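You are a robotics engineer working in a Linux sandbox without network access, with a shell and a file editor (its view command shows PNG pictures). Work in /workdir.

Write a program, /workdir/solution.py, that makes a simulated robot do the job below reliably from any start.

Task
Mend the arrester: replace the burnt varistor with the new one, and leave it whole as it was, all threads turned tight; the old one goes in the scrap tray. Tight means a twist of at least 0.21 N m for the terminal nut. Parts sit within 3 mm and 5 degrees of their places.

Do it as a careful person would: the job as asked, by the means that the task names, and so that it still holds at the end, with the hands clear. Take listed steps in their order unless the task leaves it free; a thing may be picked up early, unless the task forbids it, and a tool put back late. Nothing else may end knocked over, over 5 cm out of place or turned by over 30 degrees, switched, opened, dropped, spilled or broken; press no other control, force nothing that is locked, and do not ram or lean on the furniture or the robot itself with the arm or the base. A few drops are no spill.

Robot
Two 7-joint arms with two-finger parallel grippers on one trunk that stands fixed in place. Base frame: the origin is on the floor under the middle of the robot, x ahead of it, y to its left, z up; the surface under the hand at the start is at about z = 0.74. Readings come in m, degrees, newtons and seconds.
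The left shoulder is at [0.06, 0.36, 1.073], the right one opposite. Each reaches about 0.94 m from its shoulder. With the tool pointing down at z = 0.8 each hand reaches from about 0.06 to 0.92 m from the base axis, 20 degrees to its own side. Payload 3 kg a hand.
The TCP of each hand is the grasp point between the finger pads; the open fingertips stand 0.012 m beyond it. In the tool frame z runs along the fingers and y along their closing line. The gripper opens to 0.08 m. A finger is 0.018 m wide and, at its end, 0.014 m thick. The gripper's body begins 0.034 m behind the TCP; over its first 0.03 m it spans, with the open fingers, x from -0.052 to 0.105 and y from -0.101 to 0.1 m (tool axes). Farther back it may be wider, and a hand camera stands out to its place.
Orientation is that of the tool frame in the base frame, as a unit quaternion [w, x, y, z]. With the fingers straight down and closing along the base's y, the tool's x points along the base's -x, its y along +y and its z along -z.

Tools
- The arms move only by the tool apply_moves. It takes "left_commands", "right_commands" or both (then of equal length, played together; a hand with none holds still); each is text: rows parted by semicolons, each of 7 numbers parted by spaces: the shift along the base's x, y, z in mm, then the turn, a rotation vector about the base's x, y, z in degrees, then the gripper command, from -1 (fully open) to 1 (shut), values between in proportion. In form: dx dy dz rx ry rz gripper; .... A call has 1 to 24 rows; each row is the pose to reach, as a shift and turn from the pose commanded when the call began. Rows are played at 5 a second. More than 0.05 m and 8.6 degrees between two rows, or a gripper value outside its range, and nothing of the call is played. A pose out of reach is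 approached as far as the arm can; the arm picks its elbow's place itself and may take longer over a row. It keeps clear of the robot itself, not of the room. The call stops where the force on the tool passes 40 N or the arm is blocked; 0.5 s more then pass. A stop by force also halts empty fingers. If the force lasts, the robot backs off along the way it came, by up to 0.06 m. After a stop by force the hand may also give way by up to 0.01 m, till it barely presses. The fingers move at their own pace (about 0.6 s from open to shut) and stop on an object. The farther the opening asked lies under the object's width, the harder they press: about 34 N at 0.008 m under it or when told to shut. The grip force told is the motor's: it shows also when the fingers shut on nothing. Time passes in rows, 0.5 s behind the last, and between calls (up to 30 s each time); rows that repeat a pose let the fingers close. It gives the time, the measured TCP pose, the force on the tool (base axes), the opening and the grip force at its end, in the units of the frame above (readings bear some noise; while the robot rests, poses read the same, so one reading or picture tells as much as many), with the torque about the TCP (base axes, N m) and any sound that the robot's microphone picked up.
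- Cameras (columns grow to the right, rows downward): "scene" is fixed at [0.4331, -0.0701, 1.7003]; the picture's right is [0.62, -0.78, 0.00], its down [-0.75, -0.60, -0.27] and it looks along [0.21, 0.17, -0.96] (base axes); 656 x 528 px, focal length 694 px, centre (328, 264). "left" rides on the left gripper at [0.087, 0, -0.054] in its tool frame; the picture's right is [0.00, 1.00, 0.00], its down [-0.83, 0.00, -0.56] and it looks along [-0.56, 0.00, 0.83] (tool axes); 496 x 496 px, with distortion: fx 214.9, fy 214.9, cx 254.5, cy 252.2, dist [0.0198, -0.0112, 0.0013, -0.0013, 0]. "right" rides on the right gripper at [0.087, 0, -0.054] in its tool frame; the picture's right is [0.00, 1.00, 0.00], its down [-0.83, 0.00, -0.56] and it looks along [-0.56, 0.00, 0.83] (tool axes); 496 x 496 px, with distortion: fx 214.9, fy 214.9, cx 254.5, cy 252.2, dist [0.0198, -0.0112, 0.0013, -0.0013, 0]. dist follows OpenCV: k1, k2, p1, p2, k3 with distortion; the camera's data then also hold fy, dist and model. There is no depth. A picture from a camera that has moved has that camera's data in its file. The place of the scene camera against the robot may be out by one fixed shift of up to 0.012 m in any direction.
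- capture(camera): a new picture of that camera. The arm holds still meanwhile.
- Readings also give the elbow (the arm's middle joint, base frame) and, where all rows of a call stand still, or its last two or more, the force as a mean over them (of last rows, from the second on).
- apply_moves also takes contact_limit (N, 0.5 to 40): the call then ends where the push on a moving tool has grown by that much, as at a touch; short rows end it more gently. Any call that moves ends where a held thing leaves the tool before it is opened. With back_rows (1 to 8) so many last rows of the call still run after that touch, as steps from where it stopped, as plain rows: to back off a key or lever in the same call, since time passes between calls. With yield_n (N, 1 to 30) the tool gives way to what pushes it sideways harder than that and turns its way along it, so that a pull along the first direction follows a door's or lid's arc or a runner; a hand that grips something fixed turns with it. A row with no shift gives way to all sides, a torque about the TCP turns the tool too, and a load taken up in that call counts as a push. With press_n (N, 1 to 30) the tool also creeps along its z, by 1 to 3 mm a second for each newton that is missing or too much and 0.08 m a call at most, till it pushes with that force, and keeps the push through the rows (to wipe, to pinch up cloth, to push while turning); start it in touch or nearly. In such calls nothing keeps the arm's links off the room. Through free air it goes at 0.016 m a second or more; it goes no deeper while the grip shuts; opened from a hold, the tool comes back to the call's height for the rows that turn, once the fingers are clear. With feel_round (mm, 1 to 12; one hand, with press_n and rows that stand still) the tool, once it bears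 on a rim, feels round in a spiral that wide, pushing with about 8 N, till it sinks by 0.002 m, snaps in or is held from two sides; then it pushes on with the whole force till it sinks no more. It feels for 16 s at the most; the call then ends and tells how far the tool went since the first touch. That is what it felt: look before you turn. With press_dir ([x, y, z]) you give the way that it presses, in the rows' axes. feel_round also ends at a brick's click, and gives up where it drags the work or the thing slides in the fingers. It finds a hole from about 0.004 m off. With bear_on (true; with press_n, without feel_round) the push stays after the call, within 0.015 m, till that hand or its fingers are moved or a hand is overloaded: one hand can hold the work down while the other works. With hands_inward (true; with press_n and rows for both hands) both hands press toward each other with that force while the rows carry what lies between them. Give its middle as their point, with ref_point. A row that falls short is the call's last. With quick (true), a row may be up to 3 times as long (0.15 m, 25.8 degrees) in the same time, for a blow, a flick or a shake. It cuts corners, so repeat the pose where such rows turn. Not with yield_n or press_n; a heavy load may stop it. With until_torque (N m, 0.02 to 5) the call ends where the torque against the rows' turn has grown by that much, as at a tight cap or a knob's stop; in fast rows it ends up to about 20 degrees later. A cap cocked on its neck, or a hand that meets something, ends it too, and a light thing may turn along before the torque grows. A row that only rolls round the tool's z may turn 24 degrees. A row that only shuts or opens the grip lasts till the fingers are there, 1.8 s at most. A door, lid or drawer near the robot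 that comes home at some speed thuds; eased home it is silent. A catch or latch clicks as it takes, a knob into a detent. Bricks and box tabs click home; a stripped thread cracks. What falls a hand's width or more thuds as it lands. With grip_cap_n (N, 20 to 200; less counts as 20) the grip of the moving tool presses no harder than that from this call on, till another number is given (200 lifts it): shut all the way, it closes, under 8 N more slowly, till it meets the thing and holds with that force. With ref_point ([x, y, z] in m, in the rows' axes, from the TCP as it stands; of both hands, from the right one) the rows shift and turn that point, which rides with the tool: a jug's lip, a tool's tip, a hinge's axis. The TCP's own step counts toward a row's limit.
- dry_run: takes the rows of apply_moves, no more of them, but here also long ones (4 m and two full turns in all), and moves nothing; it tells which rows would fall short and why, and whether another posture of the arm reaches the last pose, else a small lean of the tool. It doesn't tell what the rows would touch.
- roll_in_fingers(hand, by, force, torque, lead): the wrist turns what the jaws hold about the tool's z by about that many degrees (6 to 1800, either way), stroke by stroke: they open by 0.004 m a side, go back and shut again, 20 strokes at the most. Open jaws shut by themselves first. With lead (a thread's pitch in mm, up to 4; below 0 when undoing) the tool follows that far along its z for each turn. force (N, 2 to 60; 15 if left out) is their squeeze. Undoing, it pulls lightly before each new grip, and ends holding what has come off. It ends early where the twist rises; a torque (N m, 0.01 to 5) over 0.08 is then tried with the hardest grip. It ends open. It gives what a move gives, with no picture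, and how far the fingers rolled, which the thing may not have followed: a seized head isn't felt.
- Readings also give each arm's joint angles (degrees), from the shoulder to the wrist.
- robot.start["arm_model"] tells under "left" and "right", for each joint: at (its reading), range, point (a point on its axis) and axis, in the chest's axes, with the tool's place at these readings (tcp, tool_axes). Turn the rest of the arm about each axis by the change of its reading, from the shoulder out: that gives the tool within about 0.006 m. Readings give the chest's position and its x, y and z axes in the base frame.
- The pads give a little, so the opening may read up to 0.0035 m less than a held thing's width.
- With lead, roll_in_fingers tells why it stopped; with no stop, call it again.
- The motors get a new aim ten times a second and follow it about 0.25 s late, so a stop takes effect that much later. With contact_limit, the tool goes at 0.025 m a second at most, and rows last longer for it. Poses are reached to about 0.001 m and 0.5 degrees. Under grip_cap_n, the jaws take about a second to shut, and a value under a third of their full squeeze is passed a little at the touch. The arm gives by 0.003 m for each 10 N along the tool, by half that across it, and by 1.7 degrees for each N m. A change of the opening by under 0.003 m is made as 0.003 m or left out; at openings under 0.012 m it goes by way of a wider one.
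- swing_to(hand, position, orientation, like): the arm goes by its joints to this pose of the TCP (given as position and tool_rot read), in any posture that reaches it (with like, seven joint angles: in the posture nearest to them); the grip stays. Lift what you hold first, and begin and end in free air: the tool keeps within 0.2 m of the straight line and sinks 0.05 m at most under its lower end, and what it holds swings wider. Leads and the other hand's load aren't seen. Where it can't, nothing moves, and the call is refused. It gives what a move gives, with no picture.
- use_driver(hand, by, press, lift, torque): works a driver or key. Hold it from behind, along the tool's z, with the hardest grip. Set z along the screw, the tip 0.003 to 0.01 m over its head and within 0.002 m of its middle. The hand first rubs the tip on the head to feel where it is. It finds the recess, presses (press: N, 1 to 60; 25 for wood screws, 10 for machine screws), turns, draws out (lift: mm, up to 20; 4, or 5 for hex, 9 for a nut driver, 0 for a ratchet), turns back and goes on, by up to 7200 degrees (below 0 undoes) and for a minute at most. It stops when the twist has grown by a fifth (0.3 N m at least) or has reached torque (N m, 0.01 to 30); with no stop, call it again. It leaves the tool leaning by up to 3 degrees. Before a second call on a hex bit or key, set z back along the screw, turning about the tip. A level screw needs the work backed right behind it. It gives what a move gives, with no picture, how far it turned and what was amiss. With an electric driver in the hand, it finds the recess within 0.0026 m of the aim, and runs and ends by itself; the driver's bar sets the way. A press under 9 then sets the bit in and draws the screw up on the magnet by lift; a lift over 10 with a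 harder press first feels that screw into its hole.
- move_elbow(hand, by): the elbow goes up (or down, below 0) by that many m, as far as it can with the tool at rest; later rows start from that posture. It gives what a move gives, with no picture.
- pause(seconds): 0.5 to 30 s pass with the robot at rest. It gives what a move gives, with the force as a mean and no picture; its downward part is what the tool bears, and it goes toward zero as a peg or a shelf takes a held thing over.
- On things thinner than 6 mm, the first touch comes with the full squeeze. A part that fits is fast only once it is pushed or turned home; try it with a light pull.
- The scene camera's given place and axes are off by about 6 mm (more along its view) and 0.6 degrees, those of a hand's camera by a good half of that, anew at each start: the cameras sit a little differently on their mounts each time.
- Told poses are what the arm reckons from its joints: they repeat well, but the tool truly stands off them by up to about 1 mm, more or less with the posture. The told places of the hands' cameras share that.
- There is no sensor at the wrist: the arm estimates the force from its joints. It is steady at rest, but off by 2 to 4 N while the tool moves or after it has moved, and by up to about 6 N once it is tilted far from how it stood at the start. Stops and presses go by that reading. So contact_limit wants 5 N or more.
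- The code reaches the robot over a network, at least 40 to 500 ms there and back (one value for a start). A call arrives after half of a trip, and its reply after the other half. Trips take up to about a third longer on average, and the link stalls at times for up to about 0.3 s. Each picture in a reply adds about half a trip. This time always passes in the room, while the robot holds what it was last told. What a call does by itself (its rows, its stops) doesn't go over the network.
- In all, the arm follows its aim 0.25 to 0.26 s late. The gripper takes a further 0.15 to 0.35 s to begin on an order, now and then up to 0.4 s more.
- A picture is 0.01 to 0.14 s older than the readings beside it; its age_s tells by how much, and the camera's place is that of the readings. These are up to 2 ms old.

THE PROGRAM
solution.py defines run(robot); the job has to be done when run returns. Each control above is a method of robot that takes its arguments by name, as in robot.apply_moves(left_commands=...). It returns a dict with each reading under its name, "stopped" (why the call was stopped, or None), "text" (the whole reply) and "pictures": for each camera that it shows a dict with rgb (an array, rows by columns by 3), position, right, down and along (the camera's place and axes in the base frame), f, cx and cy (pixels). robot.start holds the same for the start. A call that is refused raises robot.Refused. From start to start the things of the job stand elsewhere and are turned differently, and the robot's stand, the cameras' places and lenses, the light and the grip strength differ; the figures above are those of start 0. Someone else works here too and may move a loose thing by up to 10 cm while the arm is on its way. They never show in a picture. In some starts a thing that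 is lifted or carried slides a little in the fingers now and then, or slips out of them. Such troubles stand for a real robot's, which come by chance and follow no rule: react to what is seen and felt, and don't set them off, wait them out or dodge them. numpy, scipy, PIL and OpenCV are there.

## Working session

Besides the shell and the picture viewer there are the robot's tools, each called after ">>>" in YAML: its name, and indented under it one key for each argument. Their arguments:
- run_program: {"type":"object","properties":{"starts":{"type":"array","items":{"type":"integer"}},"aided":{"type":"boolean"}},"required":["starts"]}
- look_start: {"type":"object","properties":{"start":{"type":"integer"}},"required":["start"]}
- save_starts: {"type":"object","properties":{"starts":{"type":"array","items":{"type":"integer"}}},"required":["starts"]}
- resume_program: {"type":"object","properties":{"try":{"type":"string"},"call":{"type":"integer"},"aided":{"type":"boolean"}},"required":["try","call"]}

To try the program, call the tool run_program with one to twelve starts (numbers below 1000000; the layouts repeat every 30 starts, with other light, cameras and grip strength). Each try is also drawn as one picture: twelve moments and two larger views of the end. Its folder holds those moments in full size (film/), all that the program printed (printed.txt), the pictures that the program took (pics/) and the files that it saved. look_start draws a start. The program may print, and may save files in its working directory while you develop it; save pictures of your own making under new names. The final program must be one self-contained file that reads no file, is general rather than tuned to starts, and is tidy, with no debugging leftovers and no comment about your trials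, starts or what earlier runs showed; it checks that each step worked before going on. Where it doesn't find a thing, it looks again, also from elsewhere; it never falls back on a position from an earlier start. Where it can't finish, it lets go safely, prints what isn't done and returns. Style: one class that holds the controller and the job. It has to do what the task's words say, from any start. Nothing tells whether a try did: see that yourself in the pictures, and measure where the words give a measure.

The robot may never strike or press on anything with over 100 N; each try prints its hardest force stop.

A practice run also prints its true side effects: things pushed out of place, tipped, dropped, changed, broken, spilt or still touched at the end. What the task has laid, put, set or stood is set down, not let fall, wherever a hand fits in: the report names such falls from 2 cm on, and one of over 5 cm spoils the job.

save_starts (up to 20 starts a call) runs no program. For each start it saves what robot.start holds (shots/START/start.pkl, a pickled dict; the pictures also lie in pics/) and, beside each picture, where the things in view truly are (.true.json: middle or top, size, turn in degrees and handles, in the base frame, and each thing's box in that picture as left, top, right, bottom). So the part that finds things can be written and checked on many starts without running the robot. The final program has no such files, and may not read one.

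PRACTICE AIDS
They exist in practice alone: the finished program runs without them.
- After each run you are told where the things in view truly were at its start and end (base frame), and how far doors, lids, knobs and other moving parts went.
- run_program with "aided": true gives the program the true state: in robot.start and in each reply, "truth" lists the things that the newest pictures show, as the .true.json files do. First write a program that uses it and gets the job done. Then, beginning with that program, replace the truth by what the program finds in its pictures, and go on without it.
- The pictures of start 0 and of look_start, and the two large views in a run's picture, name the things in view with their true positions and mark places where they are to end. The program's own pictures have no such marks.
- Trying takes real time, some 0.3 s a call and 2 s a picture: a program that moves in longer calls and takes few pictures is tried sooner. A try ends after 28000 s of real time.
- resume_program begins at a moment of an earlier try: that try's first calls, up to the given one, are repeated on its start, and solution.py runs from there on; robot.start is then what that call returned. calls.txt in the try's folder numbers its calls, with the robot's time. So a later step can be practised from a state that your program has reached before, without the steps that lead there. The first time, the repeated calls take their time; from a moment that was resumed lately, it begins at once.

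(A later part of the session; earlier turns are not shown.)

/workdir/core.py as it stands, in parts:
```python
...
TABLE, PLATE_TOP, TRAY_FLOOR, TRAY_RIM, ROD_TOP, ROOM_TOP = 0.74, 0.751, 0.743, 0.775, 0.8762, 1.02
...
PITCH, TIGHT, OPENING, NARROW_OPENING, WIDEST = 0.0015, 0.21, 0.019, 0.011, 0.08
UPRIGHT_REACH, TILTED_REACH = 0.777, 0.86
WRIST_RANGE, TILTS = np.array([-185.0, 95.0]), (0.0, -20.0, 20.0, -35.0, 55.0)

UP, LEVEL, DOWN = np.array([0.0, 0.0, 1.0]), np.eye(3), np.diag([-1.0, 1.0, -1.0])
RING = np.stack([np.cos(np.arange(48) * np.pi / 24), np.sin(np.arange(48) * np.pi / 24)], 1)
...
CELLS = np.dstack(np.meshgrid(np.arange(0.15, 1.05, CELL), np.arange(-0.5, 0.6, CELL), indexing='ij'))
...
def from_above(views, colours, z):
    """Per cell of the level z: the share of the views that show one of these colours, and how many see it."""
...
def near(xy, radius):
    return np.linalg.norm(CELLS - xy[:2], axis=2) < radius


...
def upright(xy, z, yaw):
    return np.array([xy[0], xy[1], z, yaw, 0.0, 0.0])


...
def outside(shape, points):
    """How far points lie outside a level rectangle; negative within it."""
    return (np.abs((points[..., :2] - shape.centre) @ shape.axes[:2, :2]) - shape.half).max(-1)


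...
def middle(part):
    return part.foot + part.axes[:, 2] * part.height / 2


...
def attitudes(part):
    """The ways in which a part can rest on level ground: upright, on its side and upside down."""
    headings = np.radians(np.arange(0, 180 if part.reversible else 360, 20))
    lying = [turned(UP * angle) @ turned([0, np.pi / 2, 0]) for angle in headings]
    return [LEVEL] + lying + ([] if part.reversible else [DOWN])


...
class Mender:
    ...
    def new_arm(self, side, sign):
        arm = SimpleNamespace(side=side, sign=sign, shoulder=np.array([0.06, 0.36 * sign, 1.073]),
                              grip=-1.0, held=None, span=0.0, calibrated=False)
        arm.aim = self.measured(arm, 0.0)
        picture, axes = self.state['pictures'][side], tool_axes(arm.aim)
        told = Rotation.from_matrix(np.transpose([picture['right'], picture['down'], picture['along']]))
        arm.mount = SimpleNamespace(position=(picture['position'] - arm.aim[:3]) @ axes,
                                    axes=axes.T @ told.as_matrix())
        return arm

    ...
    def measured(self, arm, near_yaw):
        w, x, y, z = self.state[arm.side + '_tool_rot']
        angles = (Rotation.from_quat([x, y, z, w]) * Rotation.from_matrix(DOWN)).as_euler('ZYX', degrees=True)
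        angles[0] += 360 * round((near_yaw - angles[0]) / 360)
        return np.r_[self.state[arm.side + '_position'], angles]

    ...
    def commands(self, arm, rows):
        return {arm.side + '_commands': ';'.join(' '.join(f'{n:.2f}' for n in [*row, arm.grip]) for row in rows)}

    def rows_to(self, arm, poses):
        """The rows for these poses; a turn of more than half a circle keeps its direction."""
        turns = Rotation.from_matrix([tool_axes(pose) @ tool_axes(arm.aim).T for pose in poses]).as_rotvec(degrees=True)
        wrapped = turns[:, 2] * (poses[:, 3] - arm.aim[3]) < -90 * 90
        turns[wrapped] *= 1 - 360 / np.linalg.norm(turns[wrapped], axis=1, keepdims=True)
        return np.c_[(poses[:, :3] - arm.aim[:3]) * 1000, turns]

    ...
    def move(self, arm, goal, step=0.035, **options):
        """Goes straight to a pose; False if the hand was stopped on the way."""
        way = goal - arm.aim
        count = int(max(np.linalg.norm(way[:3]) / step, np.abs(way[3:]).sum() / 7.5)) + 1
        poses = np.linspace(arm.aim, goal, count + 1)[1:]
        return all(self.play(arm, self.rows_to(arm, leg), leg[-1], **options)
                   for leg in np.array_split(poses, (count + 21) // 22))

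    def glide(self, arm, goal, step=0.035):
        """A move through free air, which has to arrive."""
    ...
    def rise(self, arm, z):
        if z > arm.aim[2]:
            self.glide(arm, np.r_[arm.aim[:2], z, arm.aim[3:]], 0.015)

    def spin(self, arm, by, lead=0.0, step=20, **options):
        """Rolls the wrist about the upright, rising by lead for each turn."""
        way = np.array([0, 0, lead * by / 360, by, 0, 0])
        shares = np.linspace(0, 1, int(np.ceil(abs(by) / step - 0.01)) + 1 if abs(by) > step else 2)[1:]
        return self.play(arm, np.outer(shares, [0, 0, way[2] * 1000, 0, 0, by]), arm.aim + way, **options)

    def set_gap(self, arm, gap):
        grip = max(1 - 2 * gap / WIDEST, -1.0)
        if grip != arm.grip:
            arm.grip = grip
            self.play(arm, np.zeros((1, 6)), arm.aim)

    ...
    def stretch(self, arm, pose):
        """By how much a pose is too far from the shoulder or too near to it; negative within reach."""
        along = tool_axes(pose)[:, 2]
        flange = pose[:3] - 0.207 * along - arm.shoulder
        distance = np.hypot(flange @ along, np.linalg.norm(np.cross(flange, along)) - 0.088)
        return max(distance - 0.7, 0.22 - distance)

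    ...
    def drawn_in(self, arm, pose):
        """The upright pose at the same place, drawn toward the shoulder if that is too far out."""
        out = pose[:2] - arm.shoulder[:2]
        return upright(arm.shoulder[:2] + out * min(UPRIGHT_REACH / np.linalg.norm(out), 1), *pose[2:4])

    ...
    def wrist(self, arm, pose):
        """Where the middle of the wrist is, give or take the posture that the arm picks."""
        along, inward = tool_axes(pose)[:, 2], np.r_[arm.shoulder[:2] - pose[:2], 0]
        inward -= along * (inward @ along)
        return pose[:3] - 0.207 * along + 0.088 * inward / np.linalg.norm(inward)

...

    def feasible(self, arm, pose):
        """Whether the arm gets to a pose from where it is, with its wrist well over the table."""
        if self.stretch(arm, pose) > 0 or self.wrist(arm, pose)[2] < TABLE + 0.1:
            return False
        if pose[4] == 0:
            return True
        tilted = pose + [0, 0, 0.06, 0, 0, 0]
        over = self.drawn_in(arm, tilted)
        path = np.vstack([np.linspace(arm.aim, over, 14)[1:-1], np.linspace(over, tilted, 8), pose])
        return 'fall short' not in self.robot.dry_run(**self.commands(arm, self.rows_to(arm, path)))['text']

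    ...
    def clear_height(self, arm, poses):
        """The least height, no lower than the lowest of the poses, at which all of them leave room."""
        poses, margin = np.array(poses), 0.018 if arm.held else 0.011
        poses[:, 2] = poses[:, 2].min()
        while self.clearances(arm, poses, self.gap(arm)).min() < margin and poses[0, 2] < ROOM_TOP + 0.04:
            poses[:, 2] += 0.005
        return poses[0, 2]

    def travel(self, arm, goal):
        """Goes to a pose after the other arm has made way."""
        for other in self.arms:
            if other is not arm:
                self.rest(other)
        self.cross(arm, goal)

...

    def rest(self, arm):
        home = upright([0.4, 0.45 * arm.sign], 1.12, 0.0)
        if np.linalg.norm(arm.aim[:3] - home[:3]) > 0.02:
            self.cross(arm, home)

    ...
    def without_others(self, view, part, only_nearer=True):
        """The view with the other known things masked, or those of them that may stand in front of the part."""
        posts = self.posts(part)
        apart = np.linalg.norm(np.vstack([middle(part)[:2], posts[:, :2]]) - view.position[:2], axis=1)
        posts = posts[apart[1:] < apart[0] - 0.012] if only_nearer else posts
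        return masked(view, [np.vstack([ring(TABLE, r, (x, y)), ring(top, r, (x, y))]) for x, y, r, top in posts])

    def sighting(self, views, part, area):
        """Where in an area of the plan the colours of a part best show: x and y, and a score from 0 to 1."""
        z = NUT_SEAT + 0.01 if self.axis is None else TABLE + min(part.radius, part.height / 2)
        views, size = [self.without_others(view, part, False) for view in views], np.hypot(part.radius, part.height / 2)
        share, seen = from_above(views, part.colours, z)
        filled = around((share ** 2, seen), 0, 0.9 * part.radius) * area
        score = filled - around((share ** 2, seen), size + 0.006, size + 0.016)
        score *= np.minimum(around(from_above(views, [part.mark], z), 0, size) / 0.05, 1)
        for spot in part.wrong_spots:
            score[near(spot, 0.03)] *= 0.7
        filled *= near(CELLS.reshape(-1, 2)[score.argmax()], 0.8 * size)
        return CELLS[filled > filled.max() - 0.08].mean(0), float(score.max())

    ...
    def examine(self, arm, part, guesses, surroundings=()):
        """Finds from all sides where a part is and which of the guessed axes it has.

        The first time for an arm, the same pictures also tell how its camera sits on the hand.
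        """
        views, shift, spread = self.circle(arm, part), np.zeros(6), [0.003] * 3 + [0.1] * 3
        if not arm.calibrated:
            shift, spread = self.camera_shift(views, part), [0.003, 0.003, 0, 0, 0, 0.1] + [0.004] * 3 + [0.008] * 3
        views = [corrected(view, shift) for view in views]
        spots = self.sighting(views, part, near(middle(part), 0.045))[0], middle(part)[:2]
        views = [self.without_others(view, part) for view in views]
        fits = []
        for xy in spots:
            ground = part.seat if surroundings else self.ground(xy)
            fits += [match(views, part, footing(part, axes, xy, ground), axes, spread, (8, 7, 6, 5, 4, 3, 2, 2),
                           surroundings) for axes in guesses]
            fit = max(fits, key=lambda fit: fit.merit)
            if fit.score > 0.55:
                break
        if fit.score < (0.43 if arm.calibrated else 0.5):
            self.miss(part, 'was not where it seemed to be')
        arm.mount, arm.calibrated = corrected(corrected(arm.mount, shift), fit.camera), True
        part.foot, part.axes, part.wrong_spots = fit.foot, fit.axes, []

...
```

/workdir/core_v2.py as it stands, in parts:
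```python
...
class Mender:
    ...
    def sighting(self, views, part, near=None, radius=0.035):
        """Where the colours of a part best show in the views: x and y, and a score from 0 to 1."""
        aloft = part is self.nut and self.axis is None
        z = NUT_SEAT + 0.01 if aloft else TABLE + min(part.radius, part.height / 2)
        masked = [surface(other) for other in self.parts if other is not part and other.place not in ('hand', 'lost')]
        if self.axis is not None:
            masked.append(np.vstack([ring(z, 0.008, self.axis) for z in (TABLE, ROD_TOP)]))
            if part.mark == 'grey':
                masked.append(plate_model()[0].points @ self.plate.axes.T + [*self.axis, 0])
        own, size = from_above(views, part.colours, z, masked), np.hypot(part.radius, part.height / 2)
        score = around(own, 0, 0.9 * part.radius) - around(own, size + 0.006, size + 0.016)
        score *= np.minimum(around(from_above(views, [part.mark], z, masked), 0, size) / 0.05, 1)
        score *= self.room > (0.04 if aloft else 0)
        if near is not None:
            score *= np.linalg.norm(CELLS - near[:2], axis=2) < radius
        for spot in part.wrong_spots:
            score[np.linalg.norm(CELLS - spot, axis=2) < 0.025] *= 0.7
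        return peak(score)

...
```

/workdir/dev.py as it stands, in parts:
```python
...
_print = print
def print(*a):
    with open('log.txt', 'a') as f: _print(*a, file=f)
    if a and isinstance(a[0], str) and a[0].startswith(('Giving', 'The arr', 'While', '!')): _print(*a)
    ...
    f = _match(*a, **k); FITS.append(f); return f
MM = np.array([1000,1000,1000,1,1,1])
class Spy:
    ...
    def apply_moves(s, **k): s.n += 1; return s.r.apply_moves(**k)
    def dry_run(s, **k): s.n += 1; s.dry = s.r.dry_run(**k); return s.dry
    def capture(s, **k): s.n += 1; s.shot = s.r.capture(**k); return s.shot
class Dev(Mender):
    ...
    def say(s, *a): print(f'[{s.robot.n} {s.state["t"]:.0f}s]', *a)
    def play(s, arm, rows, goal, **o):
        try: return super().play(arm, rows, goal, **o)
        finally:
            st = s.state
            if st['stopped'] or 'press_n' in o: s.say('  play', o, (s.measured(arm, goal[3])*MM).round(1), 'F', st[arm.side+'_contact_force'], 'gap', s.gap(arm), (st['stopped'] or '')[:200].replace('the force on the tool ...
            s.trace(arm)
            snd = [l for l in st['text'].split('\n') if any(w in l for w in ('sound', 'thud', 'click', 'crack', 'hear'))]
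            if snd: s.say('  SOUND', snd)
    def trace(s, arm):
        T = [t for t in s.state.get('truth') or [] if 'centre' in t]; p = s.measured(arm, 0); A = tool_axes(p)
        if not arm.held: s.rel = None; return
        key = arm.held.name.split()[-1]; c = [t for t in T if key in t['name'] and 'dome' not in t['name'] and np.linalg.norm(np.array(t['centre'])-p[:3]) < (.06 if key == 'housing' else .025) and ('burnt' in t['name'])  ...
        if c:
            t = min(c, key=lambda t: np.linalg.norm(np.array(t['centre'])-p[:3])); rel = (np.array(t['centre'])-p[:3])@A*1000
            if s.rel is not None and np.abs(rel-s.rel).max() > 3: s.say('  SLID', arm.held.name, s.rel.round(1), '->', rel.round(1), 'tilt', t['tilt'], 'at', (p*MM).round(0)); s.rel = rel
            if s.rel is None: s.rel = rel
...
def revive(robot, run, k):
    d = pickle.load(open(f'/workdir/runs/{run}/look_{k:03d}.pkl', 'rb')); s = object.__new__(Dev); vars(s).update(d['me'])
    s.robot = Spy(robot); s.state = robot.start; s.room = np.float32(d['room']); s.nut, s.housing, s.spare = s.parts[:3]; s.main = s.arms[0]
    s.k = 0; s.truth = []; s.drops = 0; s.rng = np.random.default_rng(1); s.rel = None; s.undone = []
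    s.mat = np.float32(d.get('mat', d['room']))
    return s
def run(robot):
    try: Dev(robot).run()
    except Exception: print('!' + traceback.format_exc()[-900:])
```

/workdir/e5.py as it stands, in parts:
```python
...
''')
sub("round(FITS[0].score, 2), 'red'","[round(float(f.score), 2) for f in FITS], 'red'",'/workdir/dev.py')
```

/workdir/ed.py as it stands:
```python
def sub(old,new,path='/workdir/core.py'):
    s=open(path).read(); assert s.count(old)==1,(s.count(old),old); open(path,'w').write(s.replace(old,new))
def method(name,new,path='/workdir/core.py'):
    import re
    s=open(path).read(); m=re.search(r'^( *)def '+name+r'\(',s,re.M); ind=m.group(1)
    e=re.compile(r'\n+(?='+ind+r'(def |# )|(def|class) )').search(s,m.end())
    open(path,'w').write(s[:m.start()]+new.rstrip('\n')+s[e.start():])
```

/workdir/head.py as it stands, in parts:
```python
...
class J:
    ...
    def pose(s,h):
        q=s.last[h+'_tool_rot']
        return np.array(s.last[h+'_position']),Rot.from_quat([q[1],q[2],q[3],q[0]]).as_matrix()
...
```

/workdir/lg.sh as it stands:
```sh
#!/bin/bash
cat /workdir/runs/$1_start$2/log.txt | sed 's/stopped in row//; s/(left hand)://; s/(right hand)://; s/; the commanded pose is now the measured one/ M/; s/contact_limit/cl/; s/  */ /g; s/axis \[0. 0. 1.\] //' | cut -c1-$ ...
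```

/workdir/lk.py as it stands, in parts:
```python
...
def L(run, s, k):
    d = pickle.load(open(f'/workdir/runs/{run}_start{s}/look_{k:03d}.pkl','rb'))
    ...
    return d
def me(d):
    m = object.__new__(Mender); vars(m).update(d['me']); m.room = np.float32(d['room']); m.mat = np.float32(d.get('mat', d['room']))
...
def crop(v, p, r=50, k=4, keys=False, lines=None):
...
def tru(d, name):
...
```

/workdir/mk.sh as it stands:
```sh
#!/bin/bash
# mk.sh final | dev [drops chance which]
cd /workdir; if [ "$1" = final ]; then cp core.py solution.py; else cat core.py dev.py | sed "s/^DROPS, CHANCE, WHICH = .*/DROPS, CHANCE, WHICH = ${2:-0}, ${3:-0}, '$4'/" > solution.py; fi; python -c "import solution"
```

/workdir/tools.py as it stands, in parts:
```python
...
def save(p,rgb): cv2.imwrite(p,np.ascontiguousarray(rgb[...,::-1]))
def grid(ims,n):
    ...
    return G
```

```bash
cd /workdir && cp core.py core_v5c.py && python - <<'P'
from ed import *
method('feasible', '''    def passable(self, arm, poses, steps):
        """Whether the arm could go straight from pose to pose; steps says how many rows each leg gets."""
        legs = [np.linspace(*leg, count + 1)[1:] for *leg, count in zip([arm.aim, *poses], poses, steps)]
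        return 'fall short' not in self.robot.dry_run(**self.commands(arm, self.rows_to(arm, np.vstack(legs))))['text']

    def feasible(self, arm, pose):
        """Whether the arm gets to a pose from where it is, with its wrist well over the table."""
        if self.stretch(arm, pose) > 0 or self.wrist(arm, pose)[2] < TABLE + 0.1:
            return False
        tilted = pose + [0, 0, 0.06, 0, 0, 0]
        return pose[4] == 0 or self.passable(arm, [self.drawn_in(arm, tilted), tilted, pose], [13, 7, 1])
''')
method('cross', '''    def straighten(self, arm):
        """Brings the hand upright; where tilting has wound the arm up, it swings home into its usual posture."""
        if abs(arm.aim[4]) > 2:
            self.rise(arm, self.clear_height(arm, np.linspace(arm.aim, self.drawn_in(arm, arm.aim), 20)))
            level = self.drawn_in(arm, arm.aim)
            if self.passable(arm, [level, upright(level, ROOM_TOP, level[3])], [8, 6]):
                self.glide(arm, level)
        if abs(arm.aim[4]) > 2 or np.abs(self.state[arm.side + '_joint angles'][:5:2]).max() > 90:
            self.move(arm, np.r_[arm.aim[:2], arm.home[2], arm.aim[3:]])
            self.state = self.robot.swing_to(hand=arm.side, position=arm.home[:3].tolist(), orientation=[0, 0, 1, 0],
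                                             like=HOME_JOINTS)
            arm.aim = self.measured(arm, 0.0)

    def cross(self, arm, goal):
        """Goes up as far as needed, across with the hand upright, and down to a pose."""
        self.straighten(arm)
        corners = [arm.aim, self.drawn_in(arm, goal), goal]
        height = self.clear_height(arm, np.vstack([np.linspace(*leg, 20) for leg in zip(corners, corners[1:])]))
        self.rise(arm, height)
        if np.linalg.norm(goal[:2] - arm.aim[:2]) < 0.01 and abs(goal[3] - arm.aim[3]) > 30 and not arm.held:
            self.spin(arm, goal[3] - arm.aim[3])
        for corner in corners[1:3 if goal[4] else 2]:
            self.glide(arm, np.r_[corner[:2], max(height, goal[2]), corner[3:]])
        self.glide(arm, goal, 0.02)
''')
method('rest', '''    def rest(self, arm):
        if np.linalg.norm(arm.aim[:3] - arm.home[:3]) > 0.02:
            self.cross(arm, arm.home)
''')
sub('''                              grip=-1.0, held=None, span=0.0, calibrated=False)''',
'''                              home=upright([0.4, 0.45 * sign], 1.12, 0.0), grip=-1.0, held=None, span=0.0,
                              calibrated=False)''')
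sub('''WRIST_RANGE, TILTS = np.array([-185.0, 95.0]), (0.0, -20.0, 20.0, -35.0, 55.0)
''','''WRIST_RANGE, TILTS = np.array([-185.0, 95.0]), (0.0, -20.0, 20.0, -35.0, 55.0)
HOME_JOINTS = [-15, -30, 0, 140, 0, 70, -15]
''')
sub('''    def capture(s, **k)''','''    def swing_to(s, **k):
        s.n += 1; r = s.r.swing_to(**k); print('  SWING', r['t'], r['stopped'], r[k['hand']+'_joint angles'], r[k['hand']+'_position']); return r
    def capture(s, **k)''','/workdir/dev.py')
sub('''            s.trace(arm)
''','''            s.trace(arm); q = np.array(st[arm.side+'_joint angles'])
            if abs(arm.aim[4]) < 2: JOINTS.append(q)
            if TRACE: s.say('    q', (s.measured(arm, goal[3])*MM).round(0), q.round(0))
''','/workdir/dev.py')
sub('''MM = np.array''','''JOINTS, TRACE = [], False
MM = np.array''','/workdir/dev.py')
sub('''    except Exception: print('!' + traceback.format_exc()[-900:])''','''    except Exception: print('!' + traceback.format_exc()[-900:])
    print('joints', np.min(JOINTS, 0).round(0), np.max(JOINTS, 0).round(0))''','/workdir/dev.py')
sub('''    s.mat = np.float32(d.get('mat', d['room']))
''','''    s.mat = np.float32(d.get('mat', d['room']))
    for a in s.arms: a.home = upright([0.4, 0.45 * a.sign], 1.12, 0.0)
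''','/workdir/dev.py')
P
./mk.sh dev && cat >> solution.py <<'P'
def run(robot):
    global TRACE; TRACE = True
    s = revive(robot, '034_start16', 68); arm = s.arms[0]
    s.state = robot.apply_moves(left_commands=f'0 0 0 0 0 0 {arm.grip}'); arm.aim = s.measured(arm, arm.aim[3])
    print(arm.aim, s.state['left_joint angles'])
    s.set_gap(arm, WIDEST)
    s.travel(arm, upright([.55, .3], 1.06, -45))
    s.travel(arm, upright([.48, .08], 1.06, 0))
    _print(open('log.txt').read())
P
```

```text
(no output)
```

>>> resume_program:
  try: "034_start16"
  call: 311
  aided: true

```text
start 16: the program ran to its end; ended at 484 s after 9 calls; force stops 0; side effects: none; picture: runs/035_start16/film.png
truly, at the start (base frame, m): varistor middle [0.411, 0.021, 0.751], turned -23.0 degrees; arrester housing middle [0.45, 0.13, 0.815], turned -90.0 degrees; terminal nut middle [0.45, 0.13, 0.876], turned -90.0 degrees; scrap tray top [0.502, -0.042, 0.743], turned -94.0 degrees; blue capacitor middle [0.54, -0.27, 0.787], turned -102.0 degrees; leaflet middle [0.704, 0.262, 0.873], turned -98.0 degrees; spark guard middle [0.47, 0.565, 0.824], turned -90.0 degrees; tail resistor middle [0.455, -0.27, 0.787], turned -75.0 degrees; support insulator middle [0.54, -0.35, 0.787], turned -82.0 degrees; scrap tray middle [0.502, -0.042, 0.757], turned -94.0 degrees; dome nut middle [0.33, 0.53, 0.752], turned -90.0 degrees; connecting cup middle [0.455, -0.35, 0.757], turned -105.0 degrees; connecting cup middle [0.37, -0.27, 0.757], turned -98.0 degrees; yellow capacitor middle [0.54, -0.43, 0.787], turned -95.0 degrees
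truly, at the end (base frame, m): arrester housing middle [0.45, 0.13, 0.815], turned -89.0 degrees; terminal nut middle [0.391, 0.19, 0.754], turned 7.0 degrees; burnt varistor middle [0.5, -0.046, 0.754], turned -101.0 degrees; scrap tray top [0.502, -0.042, 0.743], turned -94.0 degrees; scrap tray middle [0.502, -0.042, 0.757], turned -94.0 degrees; yellow capacitor middle [0.54, -0.43, 0.787], turned -95.0 degrees; leaflet middle [0.704, 0.262, 0.873], turned -98.0 degrees; connecting cup middle [0.37, -0.43, 0.757], turned -90.0 degrees; connecting cup middle [0.455, -0.43, 0.757], turned -80.0 degrees; support insulator middle [0.54, -0.35, 0.787], turned -82.0 degrees; connecting cup middle [0.37, -0.35, 0.757], turned -70.0 degrees; connecting cup middle [0.455, -0.35, 0.757], turned -105.0 degrees; tail resistor middle [0.455, -0.27, 0.787], turned -75.0 degrees; blue capacitor middle [0.54, -0.27, 0.787], turned -102.0 degrees; connecting cup middle [0.37, -0.27, 0.757], turned -98.0 degrees
[  0.39   0.19   0.79 -47.59 -35.3    0.17] [-1.4, 15.6, 25.2, 151.7, 154.7, 19.7, -180.1]
[1 470s]     q [394. 189. 788. -47. -35.  -0.] [  -1.   16.   25.  152.  154.   19. -180.]
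[2 472s]     q [394. 189. 838. -47. -35.  -0.] [  -3.    4.   32.  155.  143.   15. -161.]
[4 474s]     q [395. 189. 838. -47.   0.   0.] [   1.   26.   33.  128.  154.  -33. -174.]
[5 474s]     q [393. 189. 852. -47.  -0.   0.] [   8.   22.   24.  128.  164.  -33. -183.]
  SWING 479.3 None [-14.7, -37.5, 0.0, 146.5, -0.2, 71.0, -14.5] [0.3997, 0.4501, 1.1202]
[7 482s]     q [ 551.  300. 1060.  -45.    0.   -0.] [  0.  -8.   6. 130.   1.  59. -39.]
[8 484s]     q [ 480.   80. 1060.    0.   -0.   -0.] [  9.  -7.  24. 128.   4.  58.  31.]
```

```bash
cd /workdir && python - <<'P'
from ed import *
method('passable','')
s=open('core.py').read().replace('\n\n\n\n    def feasible','\n\n    def feasible'); open('core.py','w').write(s)
method('feasible', '''    def feasible(self, arm, pose):
        """Whether the arm gets to a pose from where it is, with its wrist well over the table."""
        if self.stretch(arm, pose) > 0 or self.wrist(arm, pose)[2] < TABLE + 0.1:
            return False
        if pose[4] == 0:
            return True
        tilted = pose + [0, 0, 0.06, 0, 0, 0]
        over = self.drawn_in(arm, tilted)
        path = np.vstack([np.linspace(arm.aim, over, 14)[1:-1], np.linspace(over, tilted, 8), pose])
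        return 'fall short' not in self.robot.dry_run(**self.commands(arm, self.rows_to(arm, path)))['text']

    def wound_up(self, arm):
        """Whether the shoulder or the wrist has turned far from its usual posture, as it may with a tilted hand."""
        joints = self.state[arm.side + '_joint angles']
        return np.abs(joints[:5:2]).max() > 90 or joints[5] < 10
''')
method('straighten', '''    def straighten(self, arm):
        """Brings the hand upright; an arm that is wound up rises and swings home into its usual posture."""
        if abs(arm.aim[4]) > 2 and not self.wound_up(arm):
            self.rise(arm, self.clear_height(arm, np.linspace(arm.aim, self.drawn_in(arm, arm.aim), 20)))
            self.glide(arm, self.drawn_in(arm, arm.aim))
        if self.wound_up(arm):
            self.move(arm, np.r_[arm.aim[:2], arm.home[2], arm.aim[3:]])
            self.state = self.robot.swing_to(hand=arm.side, position=arm.home[:3].tolist(), orientation=[0, 0, 1, 0],
                                             like=HOME_JOINTS)
            arm.aim = self.measured(arm, 0.0)
''')
sub('HOME_JOINTS = [-15, -30, 0, 140, 0, 70, -15]','HOME_JOINTS = [-15, -37, 0, 146, 0, 71, -15]')
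P
diff core_v5c.py core.py; ./mk.sh dev && cat >> solution.py <<'P'
def run(robot):
    global TRACE; TRACE = True
    a = robot.apply_moves(left_commands='0 0 0 0 0 0 -1')
    s = revive(robot, *(('034_start16', 68) if a['t'] > 400 else ('034_start19', 25))); arm = s.arms[0]
    s.state = a; arm.aim = s.measured(arm, -40); arm.grip = -1; arm.held = None
    print(arm.aim, s.state['left_joint angles'])
    s.travel(arm, upright([.55, .3], 1.06, -45))
    s.travel(arm, upright([.48, .08], 1.06, 0))
    _print(open('log.txt').read())
P
```

```text
26a27
> HOME_JOINTS = [-15, -37, 0, 146, 0, 71, -15]
396c397,398
<                               grip=-1.0, held=None, span=0.0, calibrated=False)
---
>                               home=upright([0.4, 0.45 * sign], 1.12, 0.0), grip=-1.0, held=None, span=0.0,
>                               calibrated=False)
563a566,570
>     def wound_up(self, arm):
>         """Whether the shoulder or the wrist has turned far from its usual posture, as it may with a tilted hand."""
>         joints = self.state[arm.side + '_joint angles']
>         return np.abs(joints[:5:2]).max() > 90 or joints[5] < 10
> 
644a652,662
>     def straighten(self, arm):
>         """Brings the hand upright; an arm that is wound up rises and swings home into its usual posture."""
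>         if abs(arm.aim[4]) > 2 and not self.wound_up(arm):
>             self.rise(arm, self.clear_height(arm, np.linspace(arm.aim, self.drawn_in(arm, arm.aim), 20)))
>             self.glide(arm, self.drawn_in(arm, arm.aim))
>         if self.wound_up(arm):
>             self.move(arm, np.r_[arm.aim[:2], arm.home[2], arm.aim[3:]])
>             self.state = self.robot.swing_to(hand=arm.side, position=arm.home[:3].tolist(), orientation=[0, 0, 1, 0],
>                                              like=HOME_JOINTS)
>             arm.aim = self.measured(arm, 0.0)
> 
647c665,666
<         corners = [arm.aim, self.drawn_in(arm, arm.aim), self.drawn_in(arm, goal), goal]
---
>         self.straighten(arm)
>         corners = [arm.aim, self.drawn_in(arm, goal), goal]
650,651d668
<         if abs(arm.aim[4]) > 2:
<             self.glide(arm, self.drawn_in(arm, arm.aim))
654c671
<         for corner in corners[2:4 if goal[4] else 3]:
---
>         for corner in corners[1:3 if goal[4] else 2]:
659,661c676,677
<         home = upright([0.4, 0.45 * arm.sign], 1.12, 0.0)
<         if np.linalg.norm(arm.aim[:3] - home[:3]) > 0.02:
<             self.cross(arm, home)
---
>         if np.linalg.norm(arm.aim[:3] - arm.home[:3]) > 0.02:
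>             self.cross(arm, arm.home)
```

>>> resume_program:
  try: "034_start16"
  call: 311
  aided: true

```text
start 16: the program ran to its end; ended at 480 s after 5 calls; force stops 0; side effects: none; picture: runs/036_start16/film.png
truly, at the start (base frame, m): varistor middle [0.411, 0.021, 0.751], turned -23.0 degrees; arrester housing middle [0.45, 0.13, 0.815], turned -90.0 degrees; terminal nut middle [0.45, 0.13, 0.876], turned -90.0 degrees; scrap tray top [0.502, -0.042, 0.743], turned -94.0 degrees; blue capacitor middle [0.54, -0.27, 0.787], turned -102.0 degrees; leaflet middle [0.704, 0.262, 0.873], turned -98.0 degrees; spark guard middle [0.47, 0.565, 0.824], turned -90.0 degrees; tail resistor middle [0.455, -0.27, 0.787], turned -75.0 degrees; support insulator middle [0.54, -0.35, 0.787], turned -82.0 degrees; scrap tray middle [0.502, -0.042, 0.757], turned -94.0 degrees; dome nut middle [0.33, 0.53, 0.752], turned -90.0 degrees; connecting cup middle [0.455, -0.35, 0.757], turned -105.0 degrees; connecting cup middle [0.37, -0.27, 0.757], turned -98.0 degrees; yellow capacitor middle [0.54, -0.43, 0.787], turned -95.0 degrees
truly, at the end (base frame, m): arrester housing middle [0.45, 0.13, 0.815], turned -89.0 degrees; terminal nut middle [0.391, 0.19, 0.754], turned 7.0 degrees; burnt varistor middle [0.5, -0.046, 0.754], turned -101.0 degrees; scrap tray top [0.502, -0.042, 0.743], turned -94.0 degrees; scrap tray middle [0.502, -0.042, 0.757], turned -94.0 degrees; yellow capacitor middle [0.54, -0.43, 0.787], turned -95.0 degrees; leaflet middle [0.704, 0.262, 0.873], turned -98.0 degrees; connecting cup middle [0.37, -0.43, 0.757], turned -90.0 degrees; connecting cup middle [0.455, -0.43, 0.757], turned -80.0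 degrees; support insulator middle [0.54, -0.35, 0.787], turned -82.0 degrees; connecting cup middle [0.37, -0.35, 0.757], turned -70.0 degrees; connecting cup middle [0.455, -0.35, 0.757], turned -105.0 degrees; tail resistor middle [0.455, -0.27, 0.787], turned -75.0 degrees; blue capacitor middle [0.54, -0.27, 0.787], turned -102.0 degrees; connecting cup middle [0.37, -0.27, 0.757], turned -98.0 degrees
[  0.39   0.19   0.79 -47.47 -34.87  -0.06] [-1.5, 15.7, 25.2, 151.4, 154.4, 19.0, -179.8]
[1 472s]     q [ 394.  189. 1120.  -47.  -35.   -0.] [ -1. -54.  23. 162.  51.  47. -58.]
  SWING 474.2 None [-14.3, -37.5, -0.5, 146.6, 0.0, 70.8, -14.9] [0.3997, 0.4501, 1.1195]
[3 477s]     q [ 550.  301. 1061.  -45.    0.    0.] [  0.  -9.   6. 130.   1.  58. -38.]
[4 480s]     q [ 481.   80. 1060.    0.    0.    0.] [  9.  -7.  24. 128.   3.  59.  31.]
```

>>> resume_program:
  try: "034_start19"
  call: 171
  aided: true

```text
start 19: the program ran to its end; ended at 318 s after 6 calls; force stops 0; side effects: none; picture: runs/037_start19/film.png
truly, at the start (base frame, m): varistor middle [0.625, 0.23, 0.751], turned 62.0 degrees; arrester housing middle [0.6, 0.08, 0.815], turned -90.0 degrees; terminal nut middle [0.6, 0.08, 0.876], turned -90.0 degrees; scrap tray top [0.638, -0.08, 0.743], turned -107.0 degrees; spark guard middle [0.62, 0.515, 0.824], turned -90.0 degrees; scrap tray middle [0.638, -0.08, 0.757], turned -107.0 degrees; leaflet middle [0.846, -0.01, 0.873], turned -91.0 degrees; blue capacitor middle [0.69, -0.32, 0.787], turned -102.0 degrees; tail resistor middle [0.605, -0.32, 0.787], turned -75.0 degrees; dome nut middle [0.48, 0.48, 0.752], turned -90.0 degrees; connecting cup middle [0.52, -0.32, 0.757], turned -98.0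 degrees; support insulator middle [0.69, -0.4, 0.787], turned -82.0 degrees
truly, at the end (base frame, m): varistor middle [0.6, 0.08, 0.783], turned -90.0 degrees; varistor middle [0.6, 0.08, 0.805], turned -90.0 degrees; varistor middle [0.627, 0.229, 0.751], turned 62.0 degrees; varistor middle [0.6, 0.08, 0.849], turned -90.0 degrees; arrester housing middle [0.442, 0.309, 0.791], turned 138.0 degrees; terminal nut middle [0.546, 0.565, 0.749], turned 13.0 degrees; burnt varistor middle [0.6, 0.08, 0.827], turned -90.0 degrees; scrap tray top [0.65, -0.096, 0.743], turned -113.0 degrees; connecting cup middle [0.52, -0.48, 0.757], turned -90.0 degrees; connecting cup middle [0.52, -0.4, 0.757], turned -70.0 degrees; scrap tray middle [0.65, -0.096, 0.757], turned -113.0 degrees; connecting cup middle [0.52, -0.32, 0.757], turned -98.0 degrees; tail resistor middle [0.605, -0.32, 0.787], turned -75.0 degrees; connecting cup middle [0.605, -0.48, 0.757], turned -80.0 degrees; connecting cup middle [0.605, -0.4, 0.757], turned -105.0 degrees; leaflet middle [0.846, -0.01, 0.873], turned -91.0 degrees
[  0.44   0.31   0.87 -30.84  54.04   0.03] [70.4, 41.1, -57.9, 121.8, 11.7, 87.7, -34.0]
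[1 306s]     q [440. 310. 873. -31.   0.   0.] [ 118.   12. -106.  158.   26.   28.  -42.]
[2 308s]     q [ 440.  310. 1120.  -31.    0.    0.] [ 136.   44. -138.  140.   28.   77.  -49.]
  SWING 313.4 None [-14.3, -37.5, -0.5, 146.6, -0.1, 70.7, -14.7] [0.4, 0.4501, 1.1198]
[4 315s]     q [ 550.  300. 1061.  -45.    0.    0.] [  1.  -8.   6. 130.   1.  59. -38.]
[5 317s]     q [ 479.   80. 1060.    0.    0.    0.] [  9.  -7.  24. 128.   3.  59.  32.]
```

```bash
cd /workdir && cat lk.py tools.py; ./lg.sh 034 13 200 | tail -32; ./lg.sh 034 16 200 | sed -n 30,48p
```

```text
import pickle, numpy as np, cv2, glob
from types import SimpleNamespace
import core
from core import *
from tools import save, grid
def L(run, s, k):
    d = pickle.load(open(f'/workdir/runs/{run}_start{s}/look_{k:03d}.pkl','rb'))
    v = SimpleNamespace(**d['view']); v.rgb = np.float32(d['raw'])/255; v.keys = colour_keys(v.rgb); v.hidden = vars(v).get('hidden', vars(v).get('hand_mask')); d['v'] = v
    return d
def me(d):
    m = object.__new__(Mender); vars(m).update(d['me']); m.room = np.float32(d['room']); m.mat = np.float32(d.get('mat', d['room']))
    vars(m).setdefault('failed_grips', []); vars(m).setdefault('balked', None); [vars(p).setdefault('scrap', 'burnt' in p.name) for p in m.parts]; m.nut, m.housing, m.spare = m.parts[:3]; m.main = m.arms[0]; return m
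def crop(v, p, r=50, k=4, keys=False, lines=None):
    c = project(v, p).round().astype(int); im = (v.rgb*255).astype(np.uint8)
    if keys:
        im = np.zeros_like(im)
        for n, col in dict(mat=(40,60,140), red=(220,30,30), green=(30,200,30), gold=(240,200,30), grey=(150,150,150)).items(): im[v.keys[n]] = col
    im = cv2.copyMakeBorder(im, r,r,r,r, cv2.BORDER_CONSTANT); c = np.clip(c,0,495)
    im = cv2.resize(im[c[1]:c[1]+2*r, c[0]:c[0]+2*r], None, fx=k, fy=k, interpolation=cv2.INTER_CUBIC)
    for q in ([] if lines is None else project(v, lines)): cv2.circle(im, tuple(((q-c+r+.5)*k-.5).round().astype(int).tolist()), 1, (255,0,255), -1)
    return im
def tru(d, name):
    return [t for t in d['truth'] if 'centre' in t and t['name']==name]
import pickle, json, numpy as np, cv2
def load(s): return pickle.load(open(f'/workdir/shots/{s}/start.pkl','rb'))
def truth(s):
    out=[]
    for c in ['scene','left','right']:
        out+=json.load(open(f'/workdir/shots/{s}/pics/000_{c}.true.json'))['things']
    return out
def save(p,rgb): cv2.imwrite(p,np.ascontiguousarray(rgb[...,::-1]))
def grid(ims,n):
    h=max(i.shape[0] for i in ims); w=max(i.shape[1] for i in ims)
    rows=(len(ims)+n-1)//n
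    G=np.zeros((rows*h,n*w,3),np.uint8)
    for k,i in enumerate(ims): G[k//n*h:k//n*h+i.shape[0],k%n*w:k%n*w+i.shape[1]]=i
    return G
[239 430s] measure#43 varistor True [660. 160.8 751. ] 0/125 score 0.77 err [0. 0.8 0. ] tilt 0 yaw -60
[240 433s] grasp left varistor [660.1 161.2 756. -82.7 -0. -0.1] gap 0.03 N 42.5
[244 439s] DROP varistor [667. 137. 840. -83. -36. 0.]
Trying again: the varistor slipped out of the fingers.
[256 457s] sighting#46 varistor [0.67 0.07] 0.38 err [ 9.8 -3.8 -16. ] tilt 90 yaw 50
[267 473s] examine#50 left varistor [669.8 75.2 762. ] [('85/57', 0.38, -20), ('12/-32', 0.39, -25)] err [ 9.8 -3.8 -4. ] tilt 90 yaw 50
Trying again: the varistor was not where it seemed to be.
[275 488s] sighting#53 varistor [0.67 0.08] 0.26 err [ 10.9 -2.7 -16. ] tilt 90 yaw 50
[281 498s] tray#56 False False [0.724, -0.189, 0.757]
[281 498s] sighting#56 varistor [ 0.7 -0.3] 0.46 err [ 1.1 -327.8 -33. ] tilt 0 yaw -90
[298 527s] examine#60 right varistor [ 701.1 -297.8 751. ] [('92/93', 0.27, -52), ('94/-2', 0.17, -67)] err [ 1.1 -327.8 -32. ] tilt 0 yaw -90
Trying again: the varistor was not where it seemed to be.
[307 544s] sighting#63 varistor [0.67 0.08] 0.25 err [ 10.2 -1.1 -16. ] tilt 90 yaw 50
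[313 555s] tray#66 False False [0.724, -0.189, 0.757]
[313 555s] sighting#66 varistor [ 0.61 -0.3 ] 0.35 err [ -85.2 -329.2 -33. ] tilt 0 yaw -90
[319 564s] tray#69 True [0.717, -0.196] [0.724, -0.189, 0.757]
[319 564s] sighting#69 varistor [ 0.56 -0.3 ] 0.58 err [-144.5 -331.5 -33. ] tilt 0 yaw -90
[336 595s] examine#73 right varistor [ 555.5 -301.5 751. ] [('91/178', 0.17, -100), ('89/92', 0.19, -121)] err [-144.5 -331.5 -32. ] tilt 0 yaw -90
Trying again: the varistor was not where it seemed to be.
[344 609s] sighting#76 varistor [0.67 0.08] 0.27 err [ 11.2 -2.6 -16. ] tilt 90 yaw 50
[350 620s] tray#79 False False [0.724, -0.189, 0.757]
[350 620s] sighting#79 varistor [ 0.67 -0.3 ] 0.39 err [ -29.8 -327.2 -33. ] tilt 0 yaw -90
[367 649s] examine#83 right varistor [ 670.2 -297.2 751. ] [('91/90', 0.26, -55), ('89/1', 0.17, -68)] err [ -29.8 -327.2 -32. ] tilt 0 yaw -90
Trying again: the varistor was not where it seemed to be.
[375 665s] sighting#86 varistor [0.67 0.07] 0.27 err [ 8.6 -3.6 -16. ] tilt 90 yaw 50
[381 676s] tray#89 False False [0.724, -0.189, 0.757]
[381 676s] sighting#89 varistor [ 0.8 -0.3] 0.34 err [ 102.9 -332.5 -33. ] tilt 0 yaw -90
[387 686s] tray#92 True [0.718, -0.195] [0.724, -0.189, 0.757]
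[387 686s] sighting#92 varistor [ 0.59 -0.3 ] 0.42 err [-112.5 -330. -33. ] tilt 0 yaw -90
[403 715s] examine#96 right varistor [ 587.5 -300. 751. ] [('91/91', 0.2, -76), ('88/1', 0.17, -82)] err [-112.5 -330. -32. ] tilt 0 yaw -90
Trying again: the varistor was not where it seemed to be.
Giving up: the varistor is nowhere to be seen. Not done: close the arrester, tighten the nut.
[134 218s] play {} [495.9 -44.2 813. -25.3 0.2 -0.1] F [0.8, 0.3, -1.1] gap 0.0191 6 the held thing left the tool M
Trying again: the burnt varistor slipped out of the fingers.
[142 229s] sighting#20 burnt varistor [0.43 0.17] 0.79 err [-74.2 216.5 -4. ] tilt 0 yaw -101
[153 242s] examine#24 left burnt varistor [425.8 170.5 762. ] [('69/93', 0.33, -31), ('86/147', 0.23, -55)] no truth
Trying again: the burnt varistor was not where it seemed to be.
[161 257s] sighting#27 burnt varistor [0.41 0.1 ] 0.69 err [-89.1 150.9 -4. ] tilt 0 yaw -101
[172 270s] examine#31 left burnt varistor [410.9 104.9 762. ] [('91/43', 0.27, -36), ('77/-5', 0.26, -48)] no truth
Trying again: the burnt varistor was not where it seemed to be.
[179 282s] sighting#34 burnt varistor [0.43 0.09] 0.61 err [-69.2 139.3 -4. ] tilt 0 yaw -101
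[190 294s] examine#38 left burnt varistor [430.8 93.3 762. ] [('107/86', 0.25, -50), ('77/157', 0.23, -61)] err [-69.2 139.3 8. ] tilt 0 yaw -101
Trying again: the burnt varistor was not where it seemed to be.
[197 306s] sighting#41 burnt varistor [0.42 0.17] 0.56 err [-74.6 216.2 -4. ] tilt 0 yaw -101
[208 318s] examine#45 left burnt varistor [425.4 170.2 762. ] [('70/89', 0.26, -52), ('83/147', 0.23, -54)] no truth
Trying again: the burnt varistor was not where it seemed to be.
[216 330s] sighting#48 burnt varistor [ 0.5 -0.05] 0.56 err [ 2.5 -4.3 -4. ] tilt 0 yaw -101
[218 333s] == carry new varistor table -> arrester
[218 333s] grip left [412. 20. 756. -50. 0. 0.] w 30 then 0 room 9.0
[221 337s] measure#50 new varistor True [411.4 21.3 751. ] 0/0 score 0.9 err [0.4 0.3 0. ] tilt 0 yaw -23
[224 342s] measure#51 new varistor True [411.3 21.5 751. ] 0/0 score 0.91 err [0.3 0.5 0. ] tilt 0 yaw -23
```

```bash
cd /workdir && cat > t20.py <<'P'
from lk import *
ims=[]
for keys in (False, True):
    for k in (47,48,49,50):
        d=L('034',13,k); T=[t for t in tru(d,'varistor') if t.get('tilt',0)>45]
        ims.append(crop(d['v'], np.array([.66,.079,.766]), r=60, k=3, keys=keys))
print(T, me(d).axis)
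save('v/a.png', grid(ims,4))
P
python t20.py
```

```text
[{'name': 'varistor', 'centre': [0.66, 0.079, 0.766], 'size': [0.03, 0.03, 0.022], 'yaw': 50.0, 'tilt': 90, 'foot_top_z': [0.745, 0.787]}] [0.69991683 0.02988897]
```

View /workdir/v/a.png

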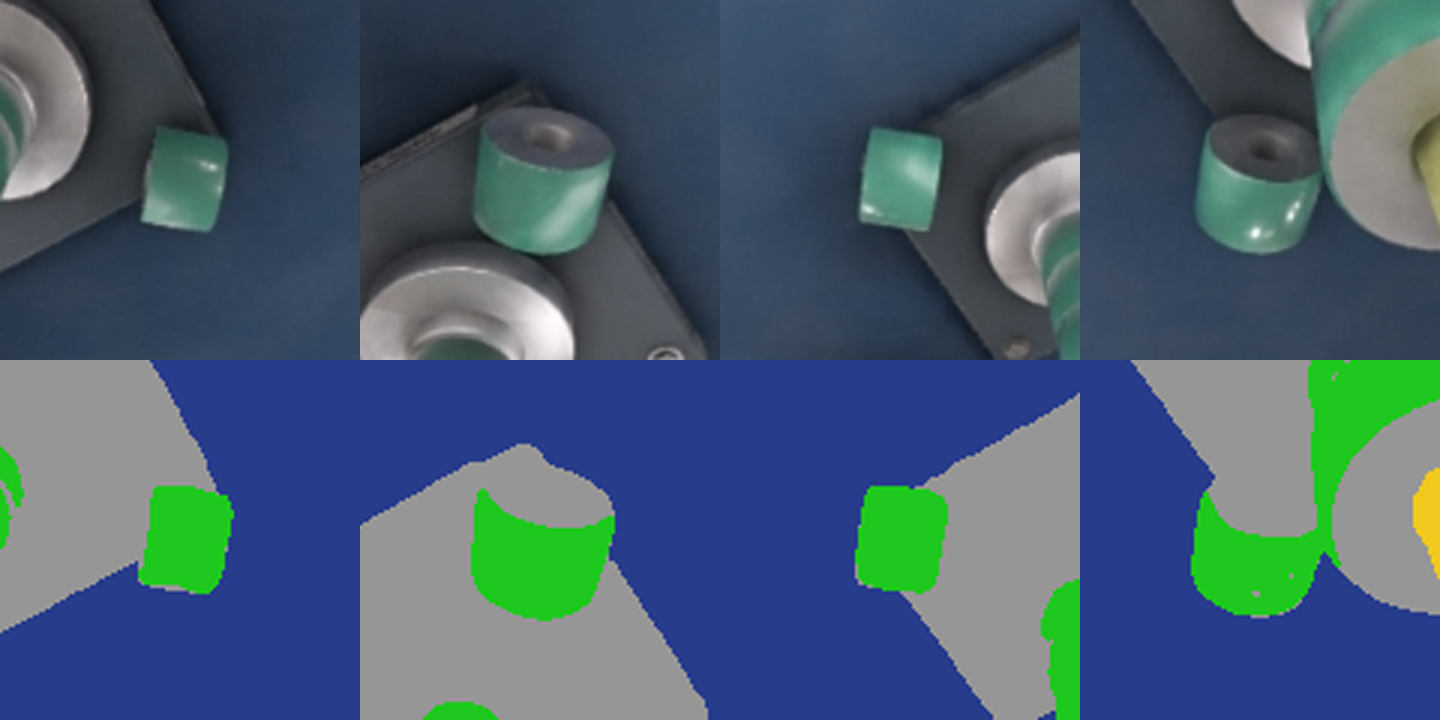

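```bash
cd /workdir && python - <<'P'
from ed import *
sub('''    def sighting(self, views, part, area):
        """Where in an area of the plan the colours of a part best show: x and y, and a score from 0 to 1."""''',
'''    def sighting(self, views, part, area, colours=None):
        """Where in an area of the plan the colours of a part best show: x and y, and a score from 0 to 1."""''')
sub("share, seen = from_above(views, part.colours, z)\n","share, seen = from_above(views, colours or part.colours, z)\n")
sub('''        spots = self.sighting(views, part, near(middle(part), 0.045))[0], middle(part)[:2]
        views = [self.without_others(view, part) for view in views]
        fits = []
        for xy in spots:
''','''        spots = [self.sighting(views, part, near(middle(part), 0.045), colours)[0] for colours in (None, [part.mark])]
        views, fits = [self.without_others(view, part) for view in views], []
        for xy in *spots, middle(part)[:2]:
''')
sub('''        for spot in part.wrong_spots:
''','''        if part.mark == 'grey':
            score[outside(self.plate, CELLS) < 0] *= 0.6
        for spot in part.wrong_spots:
''')
P
cat > t21.py <<'P'
from lk import *
import sys
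def ex(run,s,k,name):
    ds=[L(run,s,j) for j in range(k-3,k+1)]; m=me(ds[-1]); arm=[a for a in m.arms if a.side==ds[-1]['side']][0]
    part=[p for p in m.parts if p.name==name and p.place in('astray','lost')][0]
    m.circle=lambda a,p:[d['v'] for d in ds]
    fits=[]; om=core.match
    def mm(*a,**k): f=om(*a,**k); fits.append(f); return f
    core.match=mm
    try: m.examine(arm,part,attitudes(part)); r='ok'
    except LookupError as e: r=str(e)
    core.match=om
    f=max(fits,key=lambda f:f.merit)
    print(run,s,k,r,len(fits),round(f.score,2),middle(part).round(4),part.axes[:,2].round(2))
ex('034',13,50,'varistor')
for k in (20,27,34,41,48):
    ds=[L('034',16,j) for j in range(k-2,k+1)]; m=me(ds[-1]); part=[p for p in m.parts if p.scrap][0]
    first=[L('034',16,j)['v'] for j in (1,2,3)]
    views=list(map(news,[d['v'] for d in ds],first)); area=(m.mat>0)|(m.room<0)&(m.room>-.12)
    print(k,m.sighting(views,part,area))
P
python t21.py
```

```text
034 13 50 ok 20 0.8 [0.6597 0.0794 0.7652] [-0.75  0.66 -0.  ]
20 (array([ 0.50295455, -0.05068182]), 0.5848897695541382)
27 (array([ 0.50275 , -0.049875]), 0.6131027340888977)
34 (array([ 0.5026, -0.0508]), 0.5327222347259521)
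41 (array([ 0.50270833, -0.05020833]), 0.5457186102867126)
48 (array([ 0.5025    , -0.05034091]), 0.5614211559295654)
```

```bash
cd /workdir && cat > t20.py <<'P'
from lk import *
ims=[]
for k in (11,12,13,14):
    d=L('034',19,k); print(tru(d,'terminal nut'), d['pose'].round(3))
    ims.append(crop(d['v'], np.array([.546,.565,.749]), r=60, k=3))
for k in (11,12,13,14):
    d=L('034',19,k); m=me(d); v=m.without_others(d['v'],m.nut); v.rgb=v.rgb*(1-.6*v.hidden[...,None])
    ims.append(cv2.resize((v.rgb*255).astype(np.uint8),(360,360)))
save('v/a.png', grid(ims,4))
P
python t20.py
```

```text
[{'name': 'terminal nut', 'centre': [0.546, 0.565, 0.749], 'size': [0.032, 0.032, 0.018], 'yaw': 13.0, 'tilt': 180, 'foot_top_z': [0.74, 0.758]}] [ 5.44000e-01  5.70000e-01  1.04400e+00  1.08392e+02 -6.70000e-02
 -9.30000e-02]
[{'name': 'terminal nut', 'centre': [0.546, 0.565, 0.749], 'size': [0.032, 0.032, 0.018], 'yaw': 13.0, 'tilt': 180, 'foot_top_z': [0.74, 0.758]}] [ 5.4400e-01  5.7000e-01  1.0290e+00  1.8529e+01  1.8000e-02 -1.1300e-01]
[{'name': 'terminal nut', 'centre': [0.546, 0.565, 0.749], 'size': [0.032, 0.032, 0.018], 'yaw': 13.0, 'tilt': 180, 'foot_top_z': [0.74, 0.758]}] [ 5.4400e-01  5.7000e-01  1.0440e+00 -7.1701e+01 -1.6000e-01 -2.6000e-02]
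[{'name': 'terminal nut', 'centre': [0.546, 0.565, 0.749], 'size': [0.032, 0.032, 0.018], 'yaw': 13.0, 'tilt': 180, 'foot_top_z': [0.74, 0.758]}] [ 5.43000e-01  5.70000e-01  1.02900e+00 -1.61471e+02  9.50000e-02
  1.32000e-01]
```

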